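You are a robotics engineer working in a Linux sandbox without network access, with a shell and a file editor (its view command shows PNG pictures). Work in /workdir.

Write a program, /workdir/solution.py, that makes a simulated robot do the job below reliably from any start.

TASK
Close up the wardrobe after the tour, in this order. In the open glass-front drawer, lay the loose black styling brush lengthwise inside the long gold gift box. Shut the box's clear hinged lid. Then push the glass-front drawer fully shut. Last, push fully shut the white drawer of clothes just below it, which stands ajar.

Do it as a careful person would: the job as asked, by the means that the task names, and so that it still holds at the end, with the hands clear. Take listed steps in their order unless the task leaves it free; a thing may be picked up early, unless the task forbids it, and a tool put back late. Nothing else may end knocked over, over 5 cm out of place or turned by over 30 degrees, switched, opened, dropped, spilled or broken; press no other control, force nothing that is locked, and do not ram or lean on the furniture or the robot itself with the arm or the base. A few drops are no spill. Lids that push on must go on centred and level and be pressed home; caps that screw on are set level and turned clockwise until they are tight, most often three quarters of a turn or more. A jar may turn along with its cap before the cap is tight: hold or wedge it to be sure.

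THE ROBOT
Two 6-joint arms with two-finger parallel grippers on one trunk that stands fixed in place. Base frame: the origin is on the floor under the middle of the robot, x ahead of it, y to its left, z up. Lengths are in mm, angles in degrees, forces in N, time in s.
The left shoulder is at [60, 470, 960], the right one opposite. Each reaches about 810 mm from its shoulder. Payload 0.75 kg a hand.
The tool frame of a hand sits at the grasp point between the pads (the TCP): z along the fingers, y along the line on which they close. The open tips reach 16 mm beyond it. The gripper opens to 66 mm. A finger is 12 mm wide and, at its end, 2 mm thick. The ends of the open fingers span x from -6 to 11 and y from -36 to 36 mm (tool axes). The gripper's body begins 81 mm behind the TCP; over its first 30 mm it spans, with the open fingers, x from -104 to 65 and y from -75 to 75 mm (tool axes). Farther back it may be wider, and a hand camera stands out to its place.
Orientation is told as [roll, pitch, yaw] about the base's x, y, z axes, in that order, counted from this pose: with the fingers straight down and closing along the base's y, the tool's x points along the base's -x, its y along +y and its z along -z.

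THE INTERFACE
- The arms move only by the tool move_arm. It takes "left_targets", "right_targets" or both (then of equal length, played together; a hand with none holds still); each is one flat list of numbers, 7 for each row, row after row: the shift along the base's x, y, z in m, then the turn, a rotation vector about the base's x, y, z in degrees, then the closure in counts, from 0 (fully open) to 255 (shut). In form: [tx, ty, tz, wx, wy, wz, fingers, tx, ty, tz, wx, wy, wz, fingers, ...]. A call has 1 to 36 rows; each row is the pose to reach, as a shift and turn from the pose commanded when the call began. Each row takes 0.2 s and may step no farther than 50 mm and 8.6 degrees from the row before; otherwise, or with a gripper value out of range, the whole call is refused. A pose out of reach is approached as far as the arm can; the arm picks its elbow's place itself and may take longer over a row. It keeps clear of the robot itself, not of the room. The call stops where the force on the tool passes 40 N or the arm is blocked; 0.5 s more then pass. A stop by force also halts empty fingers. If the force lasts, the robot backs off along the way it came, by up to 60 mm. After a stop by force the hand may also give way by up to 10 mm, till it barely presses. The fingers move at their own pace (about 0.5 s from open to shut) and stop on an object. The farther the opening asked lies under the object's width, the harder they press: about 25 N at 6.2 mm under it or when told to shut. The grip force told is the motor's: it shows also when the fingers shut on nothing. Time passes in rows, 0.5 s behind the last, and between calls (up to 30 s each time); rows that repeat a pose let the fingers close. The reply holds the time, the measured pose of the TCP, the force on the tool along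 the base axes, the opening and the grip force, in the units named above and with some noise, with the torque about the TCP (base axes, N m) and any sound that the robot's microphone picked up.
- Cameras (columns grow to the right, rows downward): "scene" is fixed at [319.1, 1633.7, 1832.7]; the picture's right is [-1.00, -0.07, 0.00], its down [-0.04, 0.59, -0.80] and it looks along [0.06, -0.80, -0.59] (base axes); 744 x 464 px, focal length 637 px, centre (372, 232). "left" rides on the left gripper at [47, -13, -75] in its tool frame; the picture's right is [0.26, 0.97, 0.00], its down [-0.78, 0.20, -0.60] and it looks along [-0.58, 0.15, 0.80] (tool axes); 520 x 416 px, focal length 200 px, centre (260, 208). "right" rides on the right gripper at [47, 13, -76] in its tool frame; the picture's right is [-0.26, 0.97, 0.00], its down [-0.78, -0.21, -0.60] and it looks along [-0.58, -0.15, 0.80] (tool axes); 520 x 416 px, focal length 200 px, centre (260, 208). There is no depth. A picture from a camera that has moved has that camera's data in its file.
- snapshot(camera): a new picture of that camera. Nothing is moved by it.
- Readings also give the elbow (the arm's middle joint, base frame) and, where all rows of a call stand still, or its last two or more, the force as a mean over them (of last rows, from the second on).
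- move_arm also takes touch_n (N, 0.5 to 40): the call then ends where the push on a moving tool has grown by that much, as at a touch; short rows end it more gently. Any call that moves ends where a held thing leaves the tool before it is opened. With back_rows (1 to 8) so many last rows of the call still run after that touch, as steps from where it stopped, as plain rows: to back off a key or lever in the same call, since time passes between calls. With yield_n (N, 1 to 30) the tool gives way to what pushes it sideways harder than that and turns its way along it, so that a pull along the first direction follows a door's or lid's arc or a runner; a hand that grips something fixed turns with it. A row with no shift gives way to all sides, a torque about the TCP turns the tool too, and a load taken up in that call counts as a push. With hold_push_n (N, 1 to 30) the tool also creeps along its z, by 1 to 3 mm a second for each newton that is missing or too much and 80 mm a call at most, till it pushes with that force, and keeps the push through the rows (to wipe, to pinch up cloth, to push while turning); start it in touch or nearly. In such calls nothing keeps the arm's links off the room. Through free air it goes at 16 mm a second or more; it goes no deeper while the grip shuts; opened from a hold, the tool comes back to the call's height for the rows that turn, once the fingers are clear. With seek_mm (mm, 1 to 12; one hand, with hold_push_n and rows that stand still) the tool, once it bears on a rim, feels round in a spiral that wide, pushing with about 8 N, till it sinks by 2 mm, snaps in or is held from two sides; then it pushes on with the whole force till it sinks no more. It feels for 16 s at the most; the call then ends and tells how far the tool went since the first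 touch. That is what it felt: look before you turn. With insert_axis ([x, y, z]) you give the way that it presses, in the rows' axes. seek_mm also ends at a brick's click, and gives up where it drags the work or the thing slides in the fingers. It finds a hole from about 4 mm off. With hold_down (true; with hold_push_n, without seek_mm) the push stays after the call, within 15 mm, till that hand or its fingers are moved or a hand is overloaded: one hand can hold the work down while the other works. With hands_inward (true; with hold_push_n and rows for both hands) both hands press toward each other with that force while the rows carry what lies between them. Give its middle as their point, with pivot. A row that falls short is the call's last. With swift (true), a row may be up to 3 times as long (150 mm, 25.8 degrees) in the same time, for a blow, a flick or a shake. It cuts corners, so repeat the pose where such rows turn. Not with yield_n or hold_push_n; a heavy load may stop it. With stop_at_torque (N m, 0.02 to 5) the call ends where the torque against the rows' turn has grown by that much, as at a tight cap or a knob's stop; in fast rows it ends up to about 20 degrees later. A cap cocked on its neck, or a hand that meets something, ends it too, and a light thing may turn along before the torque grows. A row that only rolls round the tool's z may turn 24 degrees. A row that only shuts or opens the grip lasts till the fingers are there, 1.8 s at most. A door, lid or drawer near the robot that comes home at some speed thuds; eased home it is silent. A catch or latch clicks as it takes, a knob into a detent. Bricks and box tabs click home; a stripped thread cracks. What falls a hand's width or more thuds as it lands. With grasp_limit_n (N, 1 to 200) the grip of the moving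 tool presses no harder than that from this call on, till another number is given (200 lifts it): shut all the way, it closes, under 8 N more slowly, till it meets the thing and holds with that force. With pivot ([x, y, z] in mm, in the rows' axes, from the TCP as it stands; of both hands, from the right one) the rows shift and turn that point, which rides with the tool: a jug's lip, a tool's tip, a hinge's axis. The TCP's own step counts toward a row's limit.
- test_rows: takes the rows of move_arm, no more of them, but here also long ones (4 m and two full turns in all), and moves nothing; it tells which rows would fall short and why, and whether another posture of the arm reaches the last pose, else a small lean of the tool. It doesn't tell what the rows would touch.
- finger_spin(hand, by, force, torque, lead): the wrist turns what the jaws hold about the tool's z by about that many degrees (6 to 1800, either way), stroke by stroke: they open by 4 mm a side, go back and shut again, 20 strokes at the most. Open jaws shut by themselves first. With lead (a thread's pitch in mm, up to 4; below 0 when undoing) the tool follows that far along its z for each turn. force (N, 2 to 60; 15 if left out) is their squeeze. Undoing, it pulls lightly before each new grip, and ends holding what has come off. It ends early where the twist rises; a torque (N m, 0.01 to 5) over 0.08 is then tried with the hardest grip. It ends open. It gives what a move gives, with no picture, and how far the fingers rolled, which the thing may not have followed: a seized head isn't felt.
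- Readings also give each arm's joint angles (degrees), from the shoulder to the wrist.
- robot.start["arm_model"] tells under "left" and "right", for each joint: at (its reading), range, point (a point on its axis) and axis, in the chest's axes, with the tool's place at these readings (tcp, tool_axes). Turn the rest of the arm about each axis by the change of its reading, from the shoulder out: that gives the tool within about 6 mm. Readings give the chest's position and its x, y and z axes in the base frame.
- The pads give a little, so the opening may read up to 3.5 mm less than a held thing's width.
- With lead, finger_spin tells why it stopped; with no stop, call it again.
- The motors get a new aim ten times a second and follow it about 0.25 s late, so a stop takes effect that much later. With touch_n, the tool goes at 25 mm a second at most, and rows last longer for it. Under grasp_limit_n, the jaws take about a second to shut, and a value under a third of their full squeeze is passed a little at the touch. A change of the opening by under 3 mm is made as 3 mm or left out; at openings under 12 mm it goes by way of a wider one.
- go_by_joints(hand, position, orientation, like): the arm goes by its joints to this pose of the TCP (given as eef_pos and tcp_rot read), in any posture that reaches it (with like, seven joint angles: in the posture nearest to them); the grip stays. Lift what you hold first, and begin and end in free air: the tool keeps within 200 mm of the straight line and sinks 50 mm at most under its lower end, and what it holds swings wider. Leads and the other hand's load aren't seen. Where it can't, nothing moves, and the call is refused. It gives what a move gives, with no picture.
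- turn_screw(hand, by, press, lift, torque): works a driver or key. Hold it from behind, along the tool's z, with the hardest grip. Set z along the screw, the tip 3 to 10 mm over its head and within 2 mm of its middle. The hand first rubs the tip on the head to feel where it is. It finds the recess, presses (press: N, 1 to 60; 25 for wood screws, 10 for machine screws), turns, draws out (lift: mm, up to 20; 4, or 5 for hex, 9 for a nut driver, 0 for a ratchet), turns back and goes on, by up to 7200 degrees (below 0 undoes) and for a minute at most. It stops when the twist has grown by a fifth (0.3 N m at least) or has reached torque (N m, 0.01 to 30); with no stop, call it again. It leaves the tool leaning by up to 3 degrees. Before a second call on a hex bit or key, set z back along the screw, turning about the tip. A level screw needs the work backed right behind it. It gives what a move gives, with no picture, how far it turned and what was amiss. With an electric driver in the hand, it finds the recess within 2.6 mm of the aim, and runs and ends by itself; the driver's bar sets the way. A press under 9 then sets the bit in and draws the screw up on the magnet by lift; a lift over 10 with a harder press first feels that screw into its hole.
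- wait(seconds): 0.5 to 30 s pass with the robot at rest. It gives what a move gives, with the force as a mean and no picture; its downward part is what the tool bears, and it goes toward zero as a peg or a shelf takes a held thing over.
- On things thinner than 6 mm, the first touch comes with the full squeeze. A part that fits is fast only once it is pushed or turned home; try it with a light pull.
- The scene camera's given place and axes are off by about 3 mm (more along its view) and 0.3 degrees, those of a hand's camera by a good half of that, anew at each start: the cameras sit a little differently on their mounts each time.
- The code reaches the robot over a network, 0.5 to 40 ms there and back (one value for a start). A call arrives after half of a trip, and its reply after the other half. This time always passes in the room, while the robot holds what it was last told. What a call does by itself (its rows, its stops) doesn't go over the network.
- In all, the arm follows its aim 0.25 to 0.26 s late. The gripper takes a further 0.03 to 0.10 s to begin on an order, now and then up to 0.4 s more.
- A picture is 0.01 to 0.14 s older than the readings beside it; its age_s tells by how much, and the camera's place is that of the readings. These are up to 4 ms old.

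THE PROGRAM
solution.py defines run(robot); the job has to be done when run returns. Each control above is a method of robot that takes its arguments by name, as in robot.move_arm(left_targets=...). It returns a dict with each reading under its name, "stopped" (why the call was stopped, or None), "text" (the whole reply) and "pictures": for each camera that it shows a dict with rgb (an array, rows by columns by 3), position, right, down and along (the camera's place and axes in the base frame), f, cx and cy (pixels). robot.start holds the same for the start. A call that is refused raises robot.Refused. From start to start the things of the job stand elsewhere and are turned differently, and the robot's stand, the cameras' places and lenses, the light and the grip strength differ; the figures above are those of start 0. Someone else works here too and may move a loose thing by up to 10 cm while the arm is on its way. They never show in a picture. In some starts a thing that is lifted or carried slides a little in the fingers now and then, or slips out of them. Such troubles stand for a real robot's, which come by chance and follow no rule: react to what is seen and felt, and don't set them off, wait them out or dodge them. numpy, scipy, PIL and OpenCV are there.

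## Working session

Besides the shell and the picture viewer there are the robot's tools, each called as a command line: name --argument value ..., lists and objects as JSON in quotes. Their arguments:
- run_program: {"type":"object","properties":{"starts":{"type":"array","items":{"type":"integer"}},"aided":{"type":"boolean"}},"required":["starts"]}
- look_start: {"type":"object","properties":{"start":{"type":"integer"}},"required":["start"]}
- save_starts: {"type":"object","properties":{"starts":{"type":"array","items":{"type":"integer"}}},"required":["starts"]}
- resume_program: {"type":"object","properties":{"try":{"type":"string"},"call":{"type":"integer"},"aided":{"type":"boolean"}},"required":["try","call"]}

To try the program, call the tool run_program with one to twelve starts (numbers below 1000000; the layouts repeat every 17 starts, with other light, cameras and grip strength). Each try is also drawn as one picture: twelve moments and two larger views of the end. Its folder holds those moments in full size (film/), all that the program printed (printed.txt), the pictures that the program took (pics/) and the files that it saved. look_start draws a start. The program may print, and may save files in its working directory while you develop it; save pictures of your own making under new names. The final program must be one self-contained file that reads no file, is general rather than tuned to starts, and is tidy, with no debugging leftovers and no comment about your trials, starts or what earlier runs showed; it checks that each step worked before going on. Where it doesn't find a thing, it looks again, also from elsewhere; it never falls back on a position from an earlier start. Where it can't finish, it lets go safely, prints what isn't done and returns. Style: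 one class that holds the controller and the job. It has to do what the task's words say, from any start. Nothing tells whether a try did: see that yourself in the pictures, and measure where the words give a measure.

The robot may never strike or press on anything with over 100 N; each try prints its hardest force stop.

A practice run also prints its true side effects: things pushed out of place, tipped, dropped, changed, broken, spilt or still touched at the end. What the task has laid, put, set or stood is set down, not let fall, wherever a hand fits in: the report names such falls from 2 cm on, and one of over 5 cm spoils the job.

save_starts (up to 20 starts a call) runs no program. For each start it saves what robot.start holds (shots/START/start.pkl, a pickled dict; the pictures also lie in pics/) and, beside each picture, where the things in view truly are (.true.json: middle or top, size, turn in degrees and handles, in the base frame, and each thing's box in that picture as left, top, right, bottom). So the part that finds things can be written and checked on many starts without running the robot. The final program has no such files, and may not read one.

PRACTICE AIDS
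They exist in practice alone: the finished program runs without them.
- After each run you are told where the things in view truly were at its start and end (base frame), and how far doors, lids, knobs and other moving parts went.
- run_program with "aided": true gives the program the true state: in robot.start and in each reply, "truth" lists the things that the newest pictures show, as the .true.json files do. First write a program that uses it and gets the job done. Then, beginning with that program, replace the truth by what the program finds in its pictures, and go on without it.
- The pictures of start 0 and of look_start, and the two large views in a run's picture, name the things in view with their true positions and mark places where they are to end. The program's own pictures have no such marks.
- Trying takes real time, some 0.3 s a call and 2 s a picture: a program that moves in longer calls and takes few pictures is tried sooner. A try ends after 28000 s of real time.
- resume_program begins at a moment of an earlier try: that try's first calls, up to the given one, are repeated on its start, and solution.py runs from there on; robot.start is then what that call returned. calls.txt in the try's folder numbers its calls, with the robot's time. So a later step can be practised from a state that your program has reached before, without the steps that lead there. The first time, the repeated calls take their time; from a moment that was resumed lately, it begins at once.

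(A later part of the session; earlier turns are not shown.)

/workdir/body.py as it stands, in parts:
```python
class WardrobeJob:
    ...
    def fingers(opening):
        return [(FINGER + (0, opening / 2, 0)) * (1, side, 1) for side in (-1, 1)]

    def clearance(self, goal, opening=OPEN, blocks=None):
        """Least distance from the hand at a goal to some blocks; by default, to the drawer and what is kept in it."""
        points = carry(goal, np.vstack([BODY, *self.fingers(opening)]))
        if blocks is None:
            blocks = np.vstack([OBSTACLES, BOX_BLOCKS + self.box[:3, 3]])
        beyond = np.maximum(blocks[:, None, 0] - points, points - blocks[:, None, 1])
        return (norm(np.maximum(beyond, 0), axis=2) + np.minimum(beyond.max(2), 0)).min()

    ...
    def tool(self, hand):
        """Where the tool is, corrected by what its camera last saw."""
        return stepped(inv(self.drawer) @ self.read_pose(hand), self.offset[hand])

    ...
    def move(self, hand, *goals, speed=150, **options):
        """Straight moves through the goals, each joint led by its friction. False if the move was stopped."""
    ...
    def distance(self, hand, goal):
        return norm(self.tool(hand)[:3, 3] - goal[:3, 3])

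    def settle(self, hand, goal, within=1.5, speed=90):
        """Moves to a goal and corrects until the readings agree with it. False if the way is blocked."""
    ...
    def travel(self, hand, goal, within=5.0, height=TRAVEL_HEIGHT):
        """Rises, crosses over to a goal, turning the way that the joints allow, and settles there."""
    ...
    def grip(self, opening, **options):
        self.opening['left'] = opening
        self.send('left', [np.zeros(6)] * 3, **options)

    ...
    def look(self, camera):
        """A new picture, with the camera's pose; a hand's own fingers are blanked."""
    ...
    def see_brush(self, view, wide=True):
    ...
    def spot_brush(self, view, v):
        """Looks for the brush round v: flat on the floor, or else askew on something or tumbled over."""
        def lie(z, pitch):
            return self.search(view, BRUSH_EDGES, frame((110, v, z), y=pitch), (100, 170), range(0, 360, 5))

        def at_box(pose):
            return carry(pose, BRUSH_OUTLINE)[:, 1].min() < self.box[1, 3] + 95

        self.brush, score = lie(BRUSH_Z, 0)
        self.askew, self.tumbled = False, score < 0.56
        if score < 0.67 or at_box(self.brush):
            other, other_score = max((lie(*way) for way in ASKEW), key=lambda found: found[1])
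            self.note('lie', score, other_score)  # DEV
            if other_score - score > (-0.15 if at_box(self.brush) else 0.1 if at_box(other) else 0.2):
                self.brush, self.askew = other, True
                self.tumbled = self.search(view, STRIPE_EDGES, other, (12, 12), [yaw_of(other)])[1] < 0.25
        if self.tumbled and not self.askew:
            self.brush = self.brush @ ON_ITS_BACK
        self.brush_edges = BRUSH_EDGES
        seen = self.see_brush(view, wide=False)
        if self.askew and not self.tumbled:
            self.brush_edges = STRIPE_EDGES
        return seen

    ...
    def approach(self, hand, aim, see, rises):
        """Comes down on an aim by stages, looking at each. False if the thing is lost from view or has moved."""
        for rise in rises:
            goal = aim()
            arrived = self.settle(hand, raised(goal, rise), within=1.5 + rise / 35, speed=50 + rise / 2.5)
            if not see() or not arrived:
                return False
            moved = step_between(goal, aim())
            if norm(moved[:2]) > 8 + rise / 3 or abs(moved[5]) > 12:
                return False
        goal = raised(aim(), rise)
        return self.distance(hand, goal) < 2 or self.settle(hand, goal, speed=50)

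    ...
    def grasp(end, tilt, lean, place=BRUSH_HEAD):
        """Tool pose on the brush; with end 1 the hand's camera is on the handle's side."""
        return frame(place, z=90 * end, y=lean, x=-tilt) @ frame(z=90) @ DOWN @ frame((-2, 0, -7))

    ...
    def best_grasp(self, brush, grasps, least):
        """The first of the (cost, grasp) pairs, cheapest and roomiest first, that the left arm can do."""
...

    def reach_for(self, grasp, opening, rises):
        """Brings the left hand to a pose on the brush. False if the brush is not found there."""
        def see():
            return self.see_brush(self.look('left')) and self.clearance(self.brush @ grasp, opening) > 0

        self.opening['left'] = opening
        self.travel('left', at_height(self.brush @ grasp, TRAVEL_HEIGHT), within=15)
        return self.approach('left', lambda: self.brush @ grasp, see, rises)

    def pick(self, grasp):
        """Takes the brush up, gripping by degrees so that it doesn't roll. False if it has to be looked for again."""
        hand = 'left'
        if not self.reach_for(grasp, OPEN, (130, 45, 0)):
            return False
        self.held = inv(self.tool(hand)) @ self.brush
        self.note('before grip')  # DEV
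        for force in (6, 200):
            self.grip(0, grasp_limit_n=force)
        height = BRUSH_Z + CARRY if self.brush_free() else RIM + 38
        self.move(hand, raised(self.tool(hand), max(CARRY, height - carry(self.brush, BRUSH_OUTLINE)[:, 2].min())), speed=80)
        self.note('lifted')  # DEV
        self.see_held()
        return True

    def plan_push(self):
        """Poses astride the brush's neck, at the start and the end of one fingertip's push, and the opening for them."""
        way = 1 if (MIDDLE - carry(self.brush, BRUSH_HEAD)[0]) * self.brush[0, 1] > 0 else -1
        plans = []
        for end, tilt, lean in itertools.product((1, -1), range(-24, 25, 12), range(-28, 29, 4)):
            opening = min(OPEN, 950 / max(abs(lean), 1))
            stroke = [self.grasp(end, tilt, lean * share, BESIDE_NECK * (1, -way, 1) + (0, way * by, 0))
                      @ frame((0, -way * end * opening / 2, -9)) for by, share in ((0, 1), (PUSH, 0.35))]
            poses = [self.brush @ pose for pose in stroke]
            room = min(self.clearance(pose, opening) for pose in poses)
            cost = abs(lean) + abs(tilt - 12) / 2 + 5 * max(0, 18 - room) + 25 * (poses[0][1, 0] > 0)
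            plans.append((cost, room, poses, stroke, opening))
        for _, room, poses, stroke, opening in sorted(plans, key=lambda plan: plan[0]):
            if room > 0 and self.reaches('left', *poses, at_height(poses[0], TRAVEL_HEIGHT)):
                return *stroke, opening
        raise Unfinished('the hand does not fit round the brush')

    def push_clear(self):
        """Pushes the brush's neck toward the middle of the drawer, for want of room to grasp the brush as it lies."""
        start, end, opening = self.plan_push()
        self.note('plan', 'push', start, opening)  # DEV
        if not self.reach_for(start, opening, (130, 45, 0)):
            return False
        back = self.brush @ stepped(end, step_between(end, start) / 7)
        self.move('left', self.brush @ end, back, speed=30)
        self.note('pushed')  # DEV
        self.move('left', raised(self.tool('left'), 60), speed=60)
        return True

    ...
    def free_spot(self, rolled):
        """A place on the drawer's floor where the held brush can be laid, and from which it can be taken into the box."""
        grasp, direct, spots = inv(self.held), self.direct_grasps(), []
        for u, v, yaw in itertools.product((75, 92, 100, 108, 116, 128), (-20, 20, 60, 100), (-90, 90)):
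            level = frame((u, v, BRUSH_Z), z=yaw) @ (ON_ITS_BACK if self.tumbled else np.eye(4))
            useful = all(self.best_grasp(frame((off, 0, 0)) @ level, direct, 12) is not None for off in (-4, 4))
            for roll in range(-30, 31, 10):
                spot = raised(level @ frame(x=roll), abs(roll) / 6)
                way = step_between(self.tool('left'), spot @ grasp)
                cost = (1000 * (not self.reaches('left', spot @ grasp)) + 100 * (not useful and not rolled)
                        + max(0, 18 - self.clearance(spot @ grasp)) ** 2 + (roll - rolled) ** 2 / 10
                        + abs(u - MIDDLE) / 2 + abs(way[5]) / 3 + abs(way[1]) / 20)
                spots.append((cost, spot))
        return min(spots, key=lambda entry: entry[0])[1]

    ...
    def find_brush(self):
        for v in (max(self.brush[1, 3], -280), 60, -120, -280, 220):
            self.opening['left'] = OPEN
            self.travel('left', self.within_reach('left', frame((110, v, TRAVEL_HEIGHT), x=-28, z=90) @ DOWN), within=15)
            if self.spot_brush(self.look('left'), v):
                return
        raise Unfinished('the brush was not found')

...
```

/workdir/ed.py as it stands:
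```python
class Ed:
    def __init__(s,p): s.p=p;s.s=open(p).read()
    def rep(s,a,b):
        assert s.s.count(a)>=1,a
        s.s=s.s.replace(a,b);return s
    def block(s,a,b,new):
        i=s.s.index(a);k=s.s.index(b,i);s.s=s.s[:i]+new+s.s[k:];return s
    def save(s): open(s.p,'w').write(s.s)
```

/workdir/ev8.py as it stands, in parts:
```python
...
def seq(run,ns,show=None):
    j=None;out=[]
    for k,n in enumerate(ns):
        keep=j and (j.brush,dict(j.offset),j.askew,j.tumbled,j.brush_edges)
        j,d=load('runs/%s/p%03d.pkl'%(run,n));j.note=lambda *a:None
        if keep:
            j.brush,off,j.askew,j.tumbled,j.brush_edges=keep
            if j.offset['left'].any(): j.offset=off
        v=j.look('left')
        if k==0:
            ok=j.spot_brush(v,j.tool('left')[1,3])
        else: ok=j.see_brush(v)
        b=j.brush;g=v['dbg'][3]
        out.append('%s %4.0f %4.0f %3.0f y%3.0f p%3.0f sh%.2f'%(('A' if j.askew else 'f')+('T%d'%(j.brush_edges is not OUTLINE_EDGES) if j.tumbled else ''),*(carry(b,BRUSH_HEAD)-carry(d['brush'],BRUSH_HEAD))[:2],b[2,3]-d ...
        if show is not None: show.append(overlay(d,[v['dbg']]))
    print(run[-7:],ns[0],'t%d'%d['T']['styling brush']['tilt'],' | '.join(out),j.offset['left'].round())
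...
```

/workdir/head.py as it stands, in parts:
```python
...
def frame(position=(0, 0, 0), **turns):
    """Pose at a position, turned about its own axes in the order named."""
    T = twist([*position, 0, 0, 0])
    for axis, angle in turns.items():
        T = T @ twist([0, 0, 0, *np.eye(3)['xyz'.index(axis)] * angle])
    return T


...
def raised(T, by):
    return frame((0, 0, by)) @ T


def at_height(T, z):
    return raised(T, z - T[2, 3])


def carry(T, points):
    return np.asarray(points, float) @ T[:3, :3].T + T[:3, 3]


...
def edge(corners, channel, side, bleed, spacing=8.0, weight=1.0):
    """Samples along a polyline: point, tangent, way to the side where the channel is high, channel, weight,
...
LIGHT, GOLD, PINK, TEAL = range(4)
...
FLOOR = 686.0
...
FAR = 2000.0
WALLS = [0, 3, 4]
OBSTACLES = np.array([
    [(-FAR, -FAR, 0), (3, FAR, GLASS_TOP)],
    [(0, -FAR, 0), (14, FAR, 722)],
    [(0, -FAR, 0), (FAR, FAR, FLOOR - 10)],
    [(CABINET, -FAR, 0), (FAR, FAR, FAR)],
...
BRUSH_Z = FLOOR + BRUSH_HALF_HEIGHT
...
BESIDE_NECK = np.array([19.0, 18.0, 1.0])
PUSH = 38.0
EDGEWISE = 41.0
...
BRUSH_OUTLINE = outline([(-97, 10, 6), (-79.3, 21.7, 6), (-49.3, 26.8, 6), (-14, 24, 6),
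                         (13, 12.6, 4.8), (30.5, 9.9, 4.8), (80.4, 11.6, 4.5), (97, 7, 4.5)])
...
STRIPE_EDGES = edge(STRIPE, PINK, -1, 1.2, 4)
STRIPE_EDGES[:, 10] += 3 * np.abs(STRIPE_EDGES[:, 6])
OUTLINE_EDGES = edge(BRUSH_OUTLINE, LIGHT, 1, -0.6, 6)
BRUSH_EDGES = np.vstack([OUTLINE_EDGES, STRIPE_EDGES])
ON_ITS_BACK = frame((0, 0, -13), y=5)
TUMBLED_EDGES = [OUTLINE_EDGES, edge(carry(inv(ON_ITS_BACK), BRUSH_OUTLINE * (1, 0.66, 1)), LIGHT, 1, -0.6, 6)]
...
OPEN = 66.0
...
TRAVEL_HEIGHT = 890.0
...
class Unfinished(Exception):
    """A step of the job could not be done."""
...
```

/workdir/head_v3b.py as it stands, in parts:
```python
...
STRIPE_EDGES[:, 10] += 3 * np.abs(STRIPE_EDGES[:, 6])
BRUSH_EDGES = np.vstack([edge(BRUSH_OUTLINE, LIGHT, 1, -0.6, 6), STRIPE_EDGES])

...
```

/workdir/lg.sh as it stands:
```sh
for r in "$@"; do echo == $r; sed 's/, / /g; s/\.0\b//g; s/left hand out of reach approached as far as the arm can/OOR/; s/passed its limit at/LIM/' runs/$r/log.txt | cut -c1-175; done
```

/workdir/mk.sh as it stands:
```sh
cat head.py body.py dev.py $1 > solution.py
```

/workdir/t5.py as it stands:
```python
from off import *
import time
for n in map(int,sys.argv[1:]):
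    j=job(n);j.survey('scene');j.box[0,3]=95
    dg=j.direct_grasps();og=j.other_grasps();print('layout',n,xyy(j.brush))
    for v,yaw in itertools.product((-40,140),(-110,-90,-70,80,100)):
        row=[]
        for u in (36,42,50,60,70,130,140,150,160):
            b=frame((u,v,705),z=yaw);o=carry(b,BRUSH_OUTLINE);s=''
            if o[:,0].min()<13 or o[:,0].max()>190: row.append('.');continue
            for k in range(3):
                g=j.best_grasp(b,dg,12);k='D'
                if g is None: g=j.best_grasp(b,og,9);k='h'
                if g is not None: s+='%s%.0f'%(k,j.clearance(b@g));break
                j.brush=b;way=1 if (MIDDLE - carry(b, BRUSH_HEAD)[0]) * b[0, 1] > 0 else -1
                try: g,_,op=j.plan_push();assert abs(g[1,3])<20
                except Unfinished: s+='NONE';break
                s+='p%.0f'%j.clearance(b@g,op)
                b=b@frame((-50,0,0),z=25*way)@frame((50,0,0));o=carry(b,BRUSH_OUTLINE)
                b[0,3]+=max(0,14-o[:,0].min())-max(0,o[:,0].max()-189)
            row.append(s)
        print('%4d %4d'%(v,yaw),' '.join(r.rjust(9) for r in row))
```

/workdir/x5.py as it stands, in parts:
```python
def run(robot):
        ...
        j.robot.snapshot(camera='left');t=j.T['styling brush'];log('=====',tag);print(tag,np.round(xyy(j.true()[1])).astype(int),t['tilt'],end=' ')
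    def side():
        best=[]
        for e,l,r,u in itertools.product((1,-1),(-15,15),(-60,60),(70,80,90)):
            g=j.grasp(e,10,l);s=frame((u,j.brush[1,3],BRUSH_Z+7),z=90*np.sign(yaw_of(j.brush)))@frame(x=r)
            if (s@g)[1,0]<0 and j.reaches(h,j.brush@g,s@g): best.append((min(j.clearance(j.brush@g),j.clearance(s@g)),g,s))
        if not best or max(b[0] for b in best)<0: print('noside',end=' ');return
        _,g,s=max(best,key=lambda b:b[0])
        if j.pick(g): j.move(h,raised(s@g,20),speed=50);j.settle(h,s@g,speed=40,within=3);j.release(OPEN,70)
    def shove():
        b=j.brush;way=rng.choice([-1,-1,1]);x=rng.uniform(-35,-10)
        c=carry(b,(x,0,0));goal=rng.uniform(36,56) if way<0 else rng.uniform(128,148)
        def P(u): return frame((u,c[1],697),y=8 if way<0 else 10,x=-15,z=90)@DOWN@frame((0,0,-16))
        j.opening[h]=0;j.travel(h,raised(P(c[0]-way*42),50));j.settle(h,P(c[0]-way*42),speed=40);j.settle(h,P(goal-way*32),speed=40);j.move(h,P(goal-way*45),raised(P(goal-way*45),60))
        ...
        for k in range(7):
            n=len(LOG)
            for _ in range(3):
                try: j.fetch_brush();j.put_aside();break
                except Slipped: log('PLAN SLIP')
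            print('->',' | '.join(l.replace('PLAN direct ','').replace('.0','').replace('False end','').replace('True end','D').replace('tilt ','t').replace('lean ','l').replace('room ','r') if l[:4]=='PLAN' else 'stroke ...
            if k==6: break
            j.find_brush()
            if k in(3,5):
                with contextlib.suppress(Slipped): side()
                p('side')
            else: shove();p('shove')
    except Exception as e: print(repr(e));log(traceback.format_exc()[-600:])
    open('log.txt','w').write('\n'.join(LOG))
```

View /workdir/v.png

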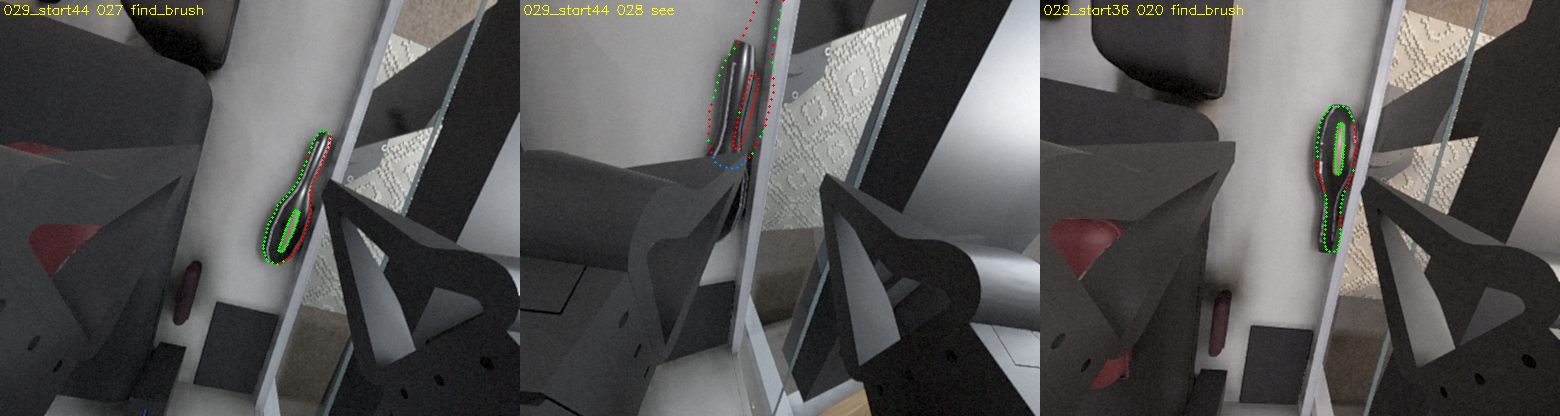

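```bash
cd /workdir && python - <<'E'
from ed import Ed
e=Ed('body.py')
e.block("    def reach_for(self","    def pick(",'''    def reach_for(self, grasp, opening=OPEN):
        """Brings the left hand to a pose on the brush, first sighting it between the fingers. False if it isn't there."""
        hand, aside = 'left', frame((0, -130 * (self.brush @ grasp)[2, 1], 0))

        def see():
            return self.see_brush(self.look(hand)) and self.clearance(self.brush @ grasp, opening) > 0

        self.opening[hand] = OPEN
        self.travel(hand, at_height(self.brush @ grasp @ aside, TRAVEL_HEIGHT), within=15)
        if not self.approach(hand, lambda: self.brush @ grasp @ aside, see, [130]):
            return False
        self.opening[hand] = opening
        return self.move(hand, raised(self.brush @ grasp, 110)) and self.approach(hand, lambda: self.brush @ grasp, see, (45, 0))

''')
e.rep("self.reach_for(grasp, OPEN, (130, 45, 0))","self.reach_for(grasp)").rep("self.reach_for(start, opening, (130, 45, 0))","self.reach_for(start, opening)")
e.rep("range(-28, 29, 4)","range(-32, 33, 4)").rep("opening = min(OPEN, 950 / max(abs(lean), 1))","opening = np.clip(950 / max(abs(lean), 1), 37, OPEN)")
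e.rep("return self.distance(hand, goal) < 2 or self.settle(hand, goal, speed=50)","return self.distance(hand, goal) < 2 + rise / 12 or self.settle(hand, goal, speed=50)")
e.save()
Ed('head.py').rep("    [(0, -FAR, 0), (14, FAR, 722)],\n","").rep("WALLS = [0, 3, 4]","WALLS = [0, 2, 3]").save()
x=Ed('x5.py')
x.block("    def side():","    def shove(",'''    def side():
        for _ in range(3):
            g=j.best_grasp(j.brush,[(abs(t-10)+rng.uniform(0,20),j.grasp(e,t,l,(26,0,7))) for e in(1,-1) for t in range(-30,31,6) for l in (-25,25)],-3)
            if g is None: print('noside',end=' ');return
            if j.reach_for(g,42):
                j.grip(0,grasp_limit_n=200);T=j.tool(h);j.move(h,raised(T,20),raised(T,3),speed=100);j.grip(42);j.move(h,raised(T,60))
            j.find_brush()
            if j.T['styling brush']['tilt']>30: return
''').rep("if k in(3,5)","if k in(2,4)").save()
E
sh mk.sh x5.py; python t5.py 2 | head -6
```

```text
layout 2 [81.0, 58.0, 126.0]
 -40 -110         .         .         .       D15       D13       h13     p7h20         .         .
 -40  -90         .    p11h15    p13h15    p15h17       h16       h16     p6h15    p13h13   p3p6h23
 -40  -70         .         .         .         .       h16       h15       h12     p1h14         .
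 -40   80         .         .    p12h19    p12h14       h16       h16       h11     p12h9   p5p5h12
 -40  100         .    p11h14    p12h15       h16       h17       h12     p6h16     p7h14         .
```

run_program --starts '[30,36,42,44]' --aided true

```text
start 30: the program ran to its end; ended at 432 s after 416 calls; force stops 0; side effects: none; picture: runs/030_start30/film.png
truly, at the start (base frame, mm): styling brush middle [354.0, 492.0, 705.0], turned 125.0 degrees; gift box middle [313.0, 78.0, 717.0], turned -92.0 degrees; gift box lid middle [376.0, 74.0, 794.0], turned to 110.0 degrees (shut 0.0, open 130.0); glass-front drawer middle [545.0, 403.0, 709.0], slid to 360.0 (shut 0.0, open 420.0); mascara tube middle [320.0, 205.0, 694.0], turned -91.0 degrees; headphones middle [575.0, 56.0, 722.0], turned -92.0 degrees; battery case middle [498.0, 269.0, 728.0], turned -91.0 degrees; microphone case middle [555.0, 613.0, 781.0], turned -88.0 degrees; rolled socks middle [700.0, 447.0, 905.0], turned -91.0 degrees; rolled belt middle [703.0, 266.0, 899.0], turned -92.0 degrees; rolled socks middle [704.0, 557.0, 905.0], turned -98.0 degrees; memory card case middle [433.0, 687.0, 708.0], turned -92.0 degrees
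truly, at the end (base frame, mm): styling brush middle [358.0, 440.0, 705.0], turned 86.0 degrees; gift box middle [335.0, 77.0, 717.0], turned -92.0 degrees; gift box lid middle [412.0, 72.0, 786.0], turned to 130.0 degrees (shut 0.0, open 130.0); glass-front drawer middle [538.0, 403.0, 709.0], slid to 367.0 (shut 0.0, open 420.0); sweater drawer middle [777.0, 394.0, 523.0], slid to 90.0 (shut 0.0, open 420.0); battery case middle [491.0, 270.0, 728.0], turned -91.0 degrees; microphone case middle [548.0, 613.0, 781.0], turned -88.0 degrees; memory card case middle [426.0, 687.0, 708.0], turned -92.0 degrees; ring light case middle [619.0, 615.0, 723.0], turned -92.0 degrees; camera middle [657.0, 299.0, 730.0], turned -82.0 degrees; rolled socks middle [700.0, 447.0, 905.0], turned -91.0 degrees; filter wallet middle [336.0, 784.0, 689.0], turned -92.0 degrees; rolled socks middle [704.0, 557.0, 905.0], turned -98.0 degrees; rolled belt middle [703.0, 266.0, 899.0], turned -92.0 degrees; headphones middle [568.0, 57.0, 722.0], turned -92.0 degrees; rolled socks middle [708.0, 667.0, 905.0], turned -105.0 degrees
truly, parts that move: gift box lid turns from 0 (shut) to 130 (open) degrees: 110 at the start, 110 to 130 on the way, 130 at the end; glass-front drawer slides from 0 (shut) to 420 (open) mm: 360 at the start, 360 to 367 on the way, 367 at the end; sweater drawer slides from 0 (shut) to 420 (open) mm: 90 at the start, 90 to 90 on the way, 90 at the end
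->  -1 x -19 t-0 l0 r17 | D -1 x -16 t25 l-3 r23
shove [132  67  84] 0 -> push end -1 x 21 t-0 l-4 r9 | D -1 x -16 t30 l-3 r18
shove [31 63 93] 0 -> push end -1 x 18 t-12 l24 r12 | push end -1 x 18 t-12 l32 r4 | push end -1 x 24 t12 l32 r8 |  -1 x -16 t30 l15 r16 | D -1 x -16 t30 l-0 r19
side [94 30 88] 0 -> D -1 x -16 t25 l-0 r19
shove [39 28 87] 0 -> push end -1 x 24 t12 l24 r12 | D -1 x -16 t30 l9 r17
side [93 22 88] 0 -> D -1 x -16 t25 l-0 r20
shove [132  31  84] 0 ->  1 x -25 t18 l15 r9 | D -1 x -16 t25 l-0 r20

start 36: the program ran to its end; ended at 490 s after 409 calls; force stops 10, the hardest at 59 N; side effects: none; picture: runs/030_start36/film.png
truly, at the start (base frame, mm): styling brush middle [335.0, 258.0, 705.0], turned 132.0 degrees; gift box middle [356.0, -124.0, 717.0], turned -85.0 degrees; gift box lid middle [419.0, -119.0, 794.0], turned to 110.0 degrees (shut 0.0, open 130.0); glass-front drawer middle [544.0, 228.0, 709.0], slid to 360.0 (shut 0.0, open 420.0); mascara tube middle [346.0, 3.0, 694.0], turned -84.0 degrees; headphones middle [618.0, -112.0, 722.0], turned -85.0 degrees; battery case middle [514.0, 90.0, 728.0], turned -84.0 degrees; rolled socks middle [692.0, 292.0, 905.0], turned -84.0 degrees; rolled belt middle [718.0, 113.0, 899.0], turned -85.0 degrees; microphone case middle [528.0, 437.0, 781.0], turned -81.0 degrees
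truly, at the end (base frame, mm): styling brush middle [358.0, 308.0, 705.0], turned 93.0 degrees; gift box middle [383.0, -121.0, 717.0], turned -84.0 degrees; gift box lid middle [460.0, -114.0, 786.0], turned to 130.0 degrees (shut 0.0, open 130.0); glass-front drawer middle [544.0, 228.0, 709.0], slid to 360.0 (shut 0.0, open 420.0); sweater drawer middle [775.0, 249.0, 523.0], slid to 90.0 (shut 0.0, open 420.0); microphone case middle [528.0, 437.0, 781.0], turned -81.0 degrees; memory card case middle [397.0, 496.0, 708.0], turned -85.0 degrees; battery case middle [514.0, 90.0, 728.0], turned -84.0 degrees; ring light case middle [597.0, 449.0, 723.0], turned -85.0 degrees; mascara tube middle [346.0, 3.0, 694.0], turned -84.0 degrees; rolled socks middle [692.0, 292.0, 905.0], turned -84.0 degrees; rolled socks middle [682.0, 401.0, 905.0], turned -91.0 degrees; camera middle [675.0, 140.0, 730.0], turned -75.0 degrees; rolled socks middle [672.0, 511.0, 905.0], turned -98.0 degrees; rolled belt middle [718.0, 113.0, 899.0], turned -85.0 degrees
truly, parts that move: gift box lid turns from 0 (shut) to 130 (open) degrees: 110 at the start, 110 to 130 on the way, 130 at the end; glass-front drawer slides from 0 (shut) to 420 (open) mm: 360 at the start, 360 to 360 on the way, 360 at the end; sweater drawer slides from 0 (shut) to 420 (open) mm: 90 at the start, 90 to 90 on the way, 90 at the end
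->  -1 x -20 t-6 l10 r20 | D 1 x -26 t25 l3 r18
shove [ 44 101  95] 0 -> push end -1 x 21 t-0 l28 r12 |  -1 x -16 t30 l15 r16 | D 1 x -26 t25 l-0 r17
shove [101 103  89] 0 -> D 1 x -26 t25 l-0 r20
side [102 101  87] 0 -> D 1 x -26 t30 l-0 r17
shove [100 100  88] 0 -> D 1 x -26 t25 l-3 r19
side [101 103  89] 0 -> D 1 x -26 t25 l-0 r21
shove [40 98 90] 0 -> push end -1 x 21 t-0 l28 r9 |  -1 x -16 t30 l15 r10 | D 1 x -26 t30 l-0 r16

start 42: the program ran to its end; ended at 353 s after 308 calls; force stops 0; side effects: none; picture: runs/030_start42/film.png
truly, at the start (base frame, mm): styling brush middle [322.0, 278.0, 705.0], turned -94.0 degrees; gift box middle [326.0, -100.0, 717.0], turned -88.0 degrees; gift box lid middle [389.0, -98.0, 794.0], turned to 110.0 degrees (shut 0.0, open 130.0); glass-front drawer middle [531.0, 243.0, 709.0], slid to 360.0 (shut 0.0, open 420.0); mascara tube middle [323.0, 27.0, 694.0], turned -87.0 degrees; headphones middle [589.0, -100.0, 722.0], turned -88.0 degrees; battery case middle [494.0, 106.0, 728.0], turned -87.0 degrees; rolled socks middle [682.0, 299.0, 905.0], turned -87.0 degrees; microphone case middle [524.0, 453.0, 781.0], turned -84.0 degrees; rolled socks middle [677.0, 409.0, 905.0], turned -94.0 degrees; rolled belt middle [699.0, 120.0, 899.0], turned -87.0 degrees
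truly, at the end (base frame, mm): styling brush middle [337.0, 325.0, 705.0], turned -81.0 degrees; gift box middle [359.0, -99.0, 717.0], turned -86.0 degrees; gift box lid middle [436.0, -96.0, 786.0], turned to 130.0 degrees (shut 0.0, open 130.0); glass-front drawer middle [531.0, 243.0, 709.0], slid to 360.0 (shut 0.0, open 420.0); sweater drawer middle [762.0, 253.0, 523.0], slid to 90.0 (shut 0.0, open 420.0); memory card case middle [396.0, 517.0, 708.0], turned -88.0 degrees; microphone case middle [524.0, 453.0, 781.0], turned -84.0 degrees; battery case middle [494.0, 106.0, 728.0], turned -87.0 degrees; ring light case middle [594.0, 461.0, 723.0], turned -88.0 degrees; mascara tube middle [323.0, 27.0, 694.0], turned -87.0 degrees; rolled socks middle [682.0, 299.0, 905.0], turned -87.0 degrees; rolled socks middle [677.0, 409.0, 905.0], turned -94.0 degrees; camera middle [658.0, 148.0, 730.0], turned -78.0 degrees; rolled socks middle [672.0, 519.0, 905.0], turned -101.0 degrees; rolled belt middle [699.0, 120.0, 899.0], turned -87.0 degrees
truly, parts that move: gift box lid turns from 0 (shut) to 130 (open) degrees: 110 at the start, 110 to 130 on the way, 130 at the end; glass-front drawer slides from 0 (shut) to 420 (open) mm: 360 at the start, 360 to 360 on the way, 360 at the end; sweater drawer slides from 0 (shut) to 420 (open) mm: 90 at the start, 90 to 90 on the way, 90 at the end
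-> D 1 x -26 t25 l9 r17
shove [ 140   42 -102] 0 -> push end 1 x 14 t12 l-0 r5 | D -1 x -16 t30 l-6 r15
shove [ 69  33 -65] 0 -> D -1 x -15 t35 l-9 r14
side [104  95 -85] 0 -> D 1 x -26 t30 l-0 r18
shove [ 85  79 -57] 0 -> D -1 x -16 t30 l-0 r16
side [101  93 -85] 0 -> D 1 x -26 t25 l3 r19
shove [ 55  80 -75] 0 -> push end 1 x 17 t-0 l16 r13 | D -1 x -16 t30 l-6 r19

start 44: the program ran to its end; ended at 383 s after 340 calls; force stops 5, the hardest at 70 N; side effects: none; picture: runs/030_start44/film.png
truly, at the start (base frame, mm): styling brush middle [340.0, 281.0, 705.0], turned -112.0 degrees; gift box middle [317.0, -89.0, 717.0], turned -87.0 degrees; gift box lid middle [381.0, -87.0, 794.0], turned to 110.0 degrees (shut 0.0, open 130.0); glass-front drawer middle [519.0, 255.0, 709.0], slid to 360.0 (shut 0.0, open 420.0); rolled socks middle [670.0, 313.0, 905.0], turned -86.0 degrees; battery case middle [484.0, 118.0, 728.0], turned -86.0 degrees; rolled belt middle [689.0, 133.0, 899.0], turned -87.0 degrees; mascara tube middle [313.0, 38.0, 694.0], turned -86.0 degrees; rolled socks middle [664.0, 423.0, 905.0], turned -93.0 degrees; microphone case middle [511.0, 465.0, 781.0], turned -83.0 degrees; headphones middle [580.0, -87.0, 722.0], turned -87.0 degrees
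truly, at the end (base frame, mm): styling brush middle [330.0, 304.0, 705.0], turned -85.0 degrees; gift box middle [353.0, -86.0, 717.0], turned -87.0 degrees; gift box lid middle [431.0, -83.0, 786.0], turned to 130.0 degrees (shut 0.0, open 130.0); glass-front drawer middle [520.0, 255.0, 709.0], slid to 359.4 (shut 0.0, open 420.0); sweater drawer middle [751.0, 267.0, 523.0], slid to 90.0 (shut 0.0, open 420.0); microphone case middle [512.0, 465.0, 781.0], turned -83.0 degrees; memory card case middle [383.0, 528.0, 708.0], turned -87.0 degrees; battery case middle [485.0, 118.0, 728.0], turned -86.0 degrees; ring light case middle [582.0, 474.0, 723.0], turned -87.0 degrees; mascara tube middle [314.0, 38.0, 694.0], turned -86.0 degrees; rolled socks middle [670.0, 313.0, 905.0], turned -86.0 degrees; rolled socks middle [664.0, 423.0, 905.0], turned -93.0 degrees; camera middle [648.0, 162.0, 730.0], turned -77.0 degrees; rolled socks middle [658.0, 533.0, 905.0], turned -100.0 degrees; rolled belt middle [689.0, 133.0, 899.0], turned -87.0 degrees
truly, parts that move: gift box lid turns from 0 (shut) to 130 (open) degrees: 110 at the start, 110 to 130 on the way, 130 at the end; glass-front drawer slides from 0 (shut) to 420 (open) mm: 360 at the start, 359.4 to 360.6 on the way, 359.4 at the end; sweater drawer slides from 0 (shut) to 420 (open) mm: 90 at the start, 90 to 90 on the way, 90 at the end
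-> D -1 x -16 t30 l-9 r14
shove [ 71   6 -69] 0 ->  1 x -19 t-30 l15 r15 | D 1 x -26 t30 l-0 r18
shove [ 51  60 -86] 0 -> push end 1 x 17 t-0 l24 r13 | D -1 x -15 t35 l-9 r15
side [ 99  57 -90] 0 -> D 1 x -26 t30 l-0 r18
shove [ 60  49 -71] 0 -> push end 1 x 17 t-0 l16 r13 | D -1 x -16 t30 l-3 r15
side [ 89  56 -90] 0 -> D 1 x -26 t30 l9 r18
shove [102  61 -87] 0 -> D 1 x -26 t30 l3 r17
```

```bash
cd /workdir && for s in 36 44; do sh lg.sh 030_start$s | grep -E -B1 -A1 '!!' | cut -c1-100 | awk '/!!/{if(!p)print;p=1;next}{p=0;print}'; done; sh lg.sh 030_start30 | grep -A16 "lean 24 room 12" | head -17 | sed -E 's/box \[[^]]*\] t[0-9]+ lid [0-9.]+ //; s/ q \[[^]]*\]//' | cut -c1-130
```

```text
 40 l brush z888 sc 0.90 gl 0.060 sh 0.98 [99 97.6 90] true [100.9 103 88.8] off [-0.6 -1 -2.7 0.7 -
  !! 225.2 left [309.2 276.4 759.7] [-1.7 0.9 0.2] row 3 (left hand):  LIM 49 N (the r []
===== shove
--
 60 l brush z888 sc 0.93 gl 0.060 sh 0.97 [97.3 95.5 88.4] true [99.6 100.1 87.8] off [-1.2 -0.5 -2.
  !! 324.2 left [307.7 289.9 759.3] [-2.2 1.4 1.1] row 3 (left hand):  LIM 51 N (the r []
===== shove
 76 l brush z884 sc 0.84 gl 0.053 sh 0.87 [95.6 64.6 -89] true [100.4 60.7 -87] off [5.8 0.1 -3.2 0.
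  !! 359.2 left [287.9 339.6 761.1] [-9.3 3.7 0.8] row 3 (left hand):  LIM 70 N (the r []
===== shove
PLAN direct push end -1 x 18 tilt -12 lean 24 room 12
 31 l brush z823 sc 0.42 gl 0.013 sh 0.56 [29.9 52.3 99.7] true [30.8 63.2 93] off [-1 3.5 2.7 1 0.5 -0.4] 
PLAN direct push end -1 x 18 tilt -12 lean 32 room 4
 32 l brush z802 sc 0.37 gl 0.000 sh 0.27 False true [30.8 63.2 93] off [0 0 0 0 0 0] 
LIE 0.65 0.72
 33 l brush z882 sc 0.65 gl 0.040 sh 0.77 [36.2 43.5 94.7] true [30.8 63.2 93] off [-9.8 -0.9 -7.1 0.6 0.6 -1.3] 
PLAN direct push end -1 x 24 tilt 12 lean 32 room 8
 34 l brush z801 sc 0.62 gl 0.010 sh 0.66 [36.4 43.8 94.8] true [30.8 63.2 93] off [-6.2 -0.5 -2.4 2 1.7 -0.2] 
 35 l brush z758 sc 0.48 gl 0.000 sh 0.75 [36.1 44.1 95] true [30.8 63.2 93] off [-5.5 -4.4 0.6 1 2.1 0] 
 36 l brush z706 sc 0.37 gl 0.000 sh 0.52 [36.5 44.3 95.6] true [30.9 61.2 94] off [-7.1 -4.3 -2.8 -0 1.2 -2.3] 
  > pushed 179 [69.4 72.8 716.1] F [-11.5 -2.5 6.3] w 37 brush [56.2 53.1 67 705] t0
 37 l brush z888 sc 0.78 gl 0.040 sh 0.75 [64.5 31.6 66.6] true [55.2 53 68] off [-6.3 -0.8 -3.2 0.7 0.8 -1.4] 
PLAN direct False end -1 x -16 tilt 30 lean 15 room 16
 38 l brush z836 sc 0.82 gl 0.035 sh 0.70 [60.4 37.3 69.1] true [55.2 53 68] off [-5.3 1.6 -0.6 1.7 0 -1.9] 
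 39 l brush z759 sc 0.87 gl 0.000 sh 0.81 [60.5 38.5 69.5] true [55.2 53 68] off [-6.5 -2.5 -2.6 1.6 -0.1 -2.7] 
 40 l brush z716 sc 0.85 gl 0.000 sh 0.63 [60.3 38.6 69.6] true [55.2 53 68] off [-6.8 -3.2 -1.9 1.4 0.4 -2.8] 
  > before grip 190.6 [55.7 23 716.5] F [-9.1 -2.6 7.6] w 66 brush [55.2 53 68 705] t0
```

```bash
cd /workdir && cp body.py body_v4b.py && cp head.py head_v4b.py && cat > x6.py <<'E'

class Short(Dev):
    def shut_glass_drawer(s): raise Unfinished('end of test')
Dev=Short
E
sh mk.sh x6.py && python -c "import solution" && grep -nE " (24[0-9]|25[0-2])\.[0-9] s" runs/027_start36/calls.txt | cut -c1-60; grep -nE " (26[4-9])\.[0-9] s" runs/027_start42/calls.txt | cut -c1-60
```

```text
196:196 240.6 s move_arm
197:197 240.6 s snapshot
198:198 243.0 s move_arm
199:199 244.1 s move_arm
200:200 245.2 s move_arm
201:201 246.8 s move_arm
202:202 249.4 s move_arm
203:203 249.4 s snapshot
231:231 265.7 s move_arm
232:232 265.7 s snapshot
233:233 267.2 s move_arm
```

resume_program --try "024_start36" --call 75 --aided true

```text
start 36: the program ran to its end; ended at 264 s after 145 calls; force stops 19, the hardest at 48 N; side effects: none; picture: runs/031_start36/film.png
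truly, at the start (base frame, mm): styling brush middle [335.0, 258.0, 705.0], turned 132.0 degrees; gift box middle [356.0, -124.0, 717.0], turned -85.0 degrees; gift box lid middle [419.0, -119.0, 794.0], turned to 110.0 degrees (shut 0.0, open 130.0); glass-front drawer middle [544.0, 228.0, 709.0], slid to 360.0 (shut 0.0, open 420.0); mascara tube middle [346.0, 3.0, 694.0], turned -84.0 degrees; headphones middle [618.0, -112.0, 722.0], turned -85.0 degrees; battery case middle [514.0, 90.0, 728.0], turned -84.0 degrees; rolled socks middle [692.0, 292.0, 905.0], turned -84.0 degrees; rolled belt middle [718.0, 113.0, 899.0], turned -85.0 degrees; microphone case middle [528.0, 437.0, 781.0], turned -81.0 degrees
truly, at the end (base frame, mm): styling brush middle [312.0, 340.0, 708.0], turned 96.0 degrees; gift box middle [388.0, -120.0, 717.0], turned -85.0 degrees; gift box lid middle [466.0, -115.0, 786.0], turned to 130.0 degrees (shut 0.0, open 130.0); glass-front drawer middle [544.0, 228.0, 709.0], slid to 359.9 (shut 0.0, open 420.0); sweater drawer middle [775.0, 249.0, 523.0], slid to 90.0 (shut 0.0, open 420.0); memory card case middle [397.0, 496.0, 708.0], turned -85.0 degrees; microphone case middle [528.0, 437.0, 781.0], turned -81.0 degrees; filter wallet middle [295.0, 580.0, 689.0], turned -85.0 degrees; power bank middle [389.0, 633.0, 728.0], turned -85.0 degrees; ring light case middle [597.0, 449.0, 723.0], turned -85.0 degrees; rolled socks middle [682.0, 401.0, 905.0], turned -91.0 degrees; battery case middle [514.0, 90.0, 728.0], turned -84.0 degrees; rolled socks middle [692.0, 292.0, 905.0], turned -84.0 degrees; rolled socks middle [672.0, 511.0, 905.0], turned -98.0 degrees; mascara tube middle [347.0, 3.0, 694.0], turned -84.0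 degrees; camera middle [676.0, 140.0, 730.0], turned -75.0 degrees
truly, parts that move: gift box lid turns from 0 (shut) to 130 (open) degrees: 110 at the start, 110 to 130 on the way, 130 at the end; glass-front drawer slides from 0 (shut) to 420 (open) mm: 360 at the start, 359.9 to 360 on the way, 359.9 at the end; sweater drawer slides from 0 (shut) to 420 (open) mm: 90 at the start, 90 to 90 on the way, 90 at the end
Stopped: the brush could not be picked up. Not done: laying the brush in the gift box, shutting the box's lid, shutting the glass-front drawer, shutting the white drawer.
tilt -0 lean 8 room 5
PLAN direct push end -1.0 x 18 tilt -12 lean 8 room 4
PLAN direct push end -1.0 x 21 tilt -0 lean 8 room 5
PLAN direct push end -1.0 x 18 tilt -12 lean 8 room 4
PLAN direct push end -1.0 x 21 tilt -0 lean 8 room 5
PLAN direct push end -1.0 x 21 tilt -0 lean 8 room 5
PLAN direct push end -1.0 x 21 tilt -0 lean 8 room 5
PLAN direct push end -1.0 x 24 tilt 12 lean 8 room 4
PLAN direct push end -1.0 x 24 tilt 12 lean 8 room 5
PLAN direct push end -1.0 x 21 tilt -0 lean 8 room 4
```

```bash
cd /workdir && cat > hl.sh <<'E'
n=$1; shift
for r in "$@"; do sh lg.sh $r | sed -E 's/box \[[^]]*\] t[0-9]+ lid [0-9.]+ //; s/ q \[[^]]*\]//; s/ off \[[^]]*\]//' | grep -vE "^(  File|    [a-z]|Trace)" | head -$n | cut -c1-150; done
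E
sh hl.sh 22 031_start36
```

```text
== 031_start36
  2 l box z878 sc 0.78 gl 0.052 sh 0.90 [94.4 -344.2 -0.3] true [95 -332.3 -0.2] ends 18
LIE 0.43 0.46
  3 l brush z889 sc 0.73 gl 0.055 sh 0.73 [60.2 101.7 98.1] true [56.4 133.2 94.8] z 692 p 5 r 0 tz 708 t67
PLAN direct push end -1 x 21 tilt -0 lean 8 room 4
  4 l brush z829 sc 0.67 gl 0.025 sh 0.51 [60.3 102.9 98.4] true [56.4 133.2 94.8] z 692 p 5 r 0 tz 708 t67
  5 l brush z747 sc 0.64 gl 0.000 sh 0.50 [60.4 103.3 98.4] true [56.4 133.2 94.8] z 692 p 5 r 0 tz 708 t67
  !! 118.5 left [321.3 360.1 706.6] [-3.7 -1.1 4.4] row 1 (left hand):  LIM 43 N (the r []
  !! 120.3 left [322.5 359.9 706.5] [-2.4 -1.2 5.1] row 2 (left hand):  LIM 42 N (the r []
  6 l brush z708 sc 0.49 gl 0.000 sh 0.35 False true [56.4 133.2 94.8] 
PLAN direct push end -1 x 21 tilt -0 lean 8 room 4
  7 l brush z825 sc 0.66 gl 0.025 sh 0.62 [59.7 103.4 96.3] true [56.4 133.2 94.8] z 692 p 5 r 0 tz 708 t67
  8 l brush z747 sc 0.67 gl 0.000 sh 0.45 [59.7 103.6 97] true [56.4 133.2 94.8] z 692 p 5 r 0 tz 708 t67
  !! 132.2 left [324.6 355.9 706.8] [5.1 -2.2 2.9] row 1 (left hand):  LIM 43 N (the r []
  9 l brush z703 sc 0.48 gl 0.000 sh 0.49 [53.1 112.7 96.7] true [57.4 133.1 93.8] z 692 p 5 r 0 tz 708 t67
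LIE 0.47 0.43
 10 l brush z887 sc 0.70 gl 0.056 sh 0.66 [59.4 103 96.2] true [57.4 133.1 93.8] z 692 p 5 r 0 tz 708 t67
PLAN direct push end -1 x 21 tilt -0 lean 8 room 5
 11 l brush z830 sc 0.65 gl 0.025 sh 0.77 [57.7 108.2 98.7] true [57.4 133.1 93.8] z 691 p 5 r 0 tz 708 t67
 12 l brush z749 sc 0.62 gl 0.000 sh 0.54 [57.9 107.9 98.8] true [57.4 133.1 93.8] z 691 p 5 r 0 tz 708 t67
  !! 147.6 left [320.7 364.8 706.4] [-5.9 -0.6 2.6] row 5 (left hand):  LIM 40 N (the r []
  !! 148.8 left [322.6 363.7 706.2] [-4.2 -0.4 2] row 2 (left hand):  LIM 40 N (the r []
```

```bash
cd /workdir && python - <<'E'
from ed import Ed
e=Ed('body.py')
e.block("    def reach_for(self","    def pick(",'''    def reach_for(self, grasp, opening=OPEN):
        """Brings the left hand to a pose on the brush, first sighting it between the fingers. False if it isn't there."""
        hand, aside = 'left', frame((0, -130 * (self.brush @ grasp)[2, 1], 0))

        def aim():
            return self.brush @ grasp

        def see():
            return self.see_brush(self.look(hand)) and self.clearance(aim(), opening) > 0

        self.opening[hand] = OPEN
        self.travel(hand, at_height(aim() @ aside, TRAVEL_HEIGHT), within=15)
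        if not self.approach(hand, lambda: aim() @ aside, see, [130]):
            return False
        self.opening[hand] = opening
        self.move(hand, raised(aim(), 110))
        if self.tumbled:
            return self.approach(hand, aim, see, [45]) and self.settle(hand, aim(), speed=40)
        return self.approach(hand, aim, see, [45, 0])

''')
e.block("        plans = []\n        for end, tilt, lean in itertools.product((1, -1), range(-24, 25, 12)","            poses = [self.brush @ pose",'''        place, openings = (BESIDE_HEAD, [OPEN]) if self.tumbled else (BESIDE_NECK, [OPEN, 48, 37])
        plans = []
        for end, tilt, lean, opening in itertools.product((1, -1), range(-24, 25, 12), range(-30, 31, 5), openings):
            if carry(self.brush, place)[2] - opening * abs(np.sin(np.radians(lean))) < FLOOR + 1:
                continue
            stroke = [self.grasp(end, tilt, lean * share, place * (1, -way, 1) + (0, way * by, 0))
                      @ frame((0, -way * end * opening / 2, -9)) for by, share in ((0, 1), (PUSH, 0.35))]
''')
e.rep('"""Poses astride the brush\'s neck, at','"""Poses astride the brush, at').rep("Pushes the brush's neck toward the middle of the drawer, for want of room to grasp the brush as it lies.","Pushes the brush toward the middle of the drawer, for want of room to grasp it as it lies.")
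e.rep("self.brush = self.brush @ ON_ITS_BACK","self.brush = at_height(self.brush, TUMBLED_Z)")
e.rep("frame((u, v, BRUSH_Z), z=yaw) @ (ON_ITS_BACK if self.tumbled else np.eye(4))","frame((u, v, TUMBLED_Z if self.tumbled else BRUSH_Z), z=yaw)")
e.rep("abs(roll) / 6)","abs(roll) / 6 + abs(rolled) / 6)")
e.save()
h=Ed('head.py')
h.block("ON_ITS_BACK =","ASKEW =",'''TUMBLED_Z = BRUSH_Z - 9
TUMBLED_EDGES = [edge(corners, LIGHT, 1, -0.6, 6)
                 for corners in (carry(frame((0, 0, -4), y=5), BRUSH_OUTLINE), BRUSH_OUTLINE * (1, 0.66, 1) + (0, 0, 9))]
''').rep("PUSH = 38.0","BESIDE_HEAD = np.array([-35.0, 31.0, 19.0])\nPUSH = 38.0")
h.rep("OUTLINE_EDGES = edge(BRUSH_OUTLINE, LIGHT, 1, -0.6, 6)\n","").rep("[OUTLINE_EDGES, STRIPE_EDGES]","[edge(BRUSH_OUTLINE, LIGHT, 1, -0.6, 6), STRIPE_EDGES]").save()
Ed('ev8.py').rep("j.brush_edges is not OUTLINE_EDGES","j.brush_edges is TUMBLED_EDGES[1]").save()
E
sh mk.sh x6.py; grep -n "OUTLINE_EDGES\|ON_ITS_BACK" solution.py; python -c "import solution"
```

```text
(no output)
```

resume_program --try "024_start36" --call 75 --aided true

```text
start 36: the program ran to its end; ended at 176 s after 59 calls; force stops 0; side effects: none; picture: runs/032_start36/film.png
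truly, at the start (base frame, mm): styling brush middle [335.0, 258.0, 705.0], turned 132.0 degrees; gift box middle [356.0, -124.0, 717.0], turned -85.0 degrees; gift box lid middle [419.0, -119.0, 794.0], turned to 110.0 degrees (shut 0.0, open 130.0); glass-front drawer middle [544.0, 228.0, 709.0], slid to 360.0 (shut 0.0, open 420.0); mascara tube middle [346.0, 3.0, 694.0], turned -84.0 degrees; headphones middle [618.0, -112.0, 722.0], turned -85.0 degrees; battery case middle [514.0, 90.0, 728.0], turned -84.0 degrees; rolled socks middle [692.0, 292.0, 905.0], turned -84.0 degrees; rolled belt middle [718.0, 113.0, 899.0], turned -85.0 degrees; microphone case middle [528.0, 437.0, 781.0], turned -81.0 degrees
truly, at the end (base frame, mm): styling brush middle [390.0, -119.0, 730.0], turned -87.0 degrees; gift box middle [388.0, -120.0, 717.0], turned -85.0 degrees; gift box lid middle [466.0, -115.0, 786.0], turned to 130.0 degrees (shut 0.0, open 130.0); glass-front drawer middle [544.0, 228.0, 709.0], slid to 360.0 (shut 0.0, open 420.0); sweater drawer middle [775.0, 249.0, 523.0], slid to 90.0 (shut 0.0, open 420.0); mascara tube middle [346.0, 3.0, 694.0], turned -84.0 degrees; battery case middle [514.0, 90.0, 728.0], turned -84.0 degrees; headphones middle [618.0, -112.0, 722.0], turned -85.0 degrees; rolled belt middle [718.0, 113.0, 899.0], turned -85.0 degrees; camera middle [675.0, 140.0, 730.0], turned -75.0 degrees; plug charger middle [739.0, -5.0, 698.0], turned -55.0 degrees; folded sweater middle [696.0, -17.0, 570.0], turned -85.0 degrees
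truly, parts that move: gift box lid turns from 0 (shut) to 130 (open) degrees: 110 at the start, 110 to 130 on the way, 130 at the end; glass-front drawer slides from 0 (shut) to 420 (open) mm: 360 at the start, 360 to 360 on the way, 360 at the end; sweater drawer slides from 0 (shut) to 420 (open) mm: 90 at the start, 90 to 90 on the way, 90 at the end
Stopped: the hand does not fit round the brush. Not done: laying the brush in the gift box, shutting the box's lid, shutting the glass-front drawer, shutting the white drawer.
PLAN direct push end -1.0 x -36 tilt -12 lean 15 room 16
PLAN direct True end 1.0 x -27 tilt 40 lean -3 room 13
```

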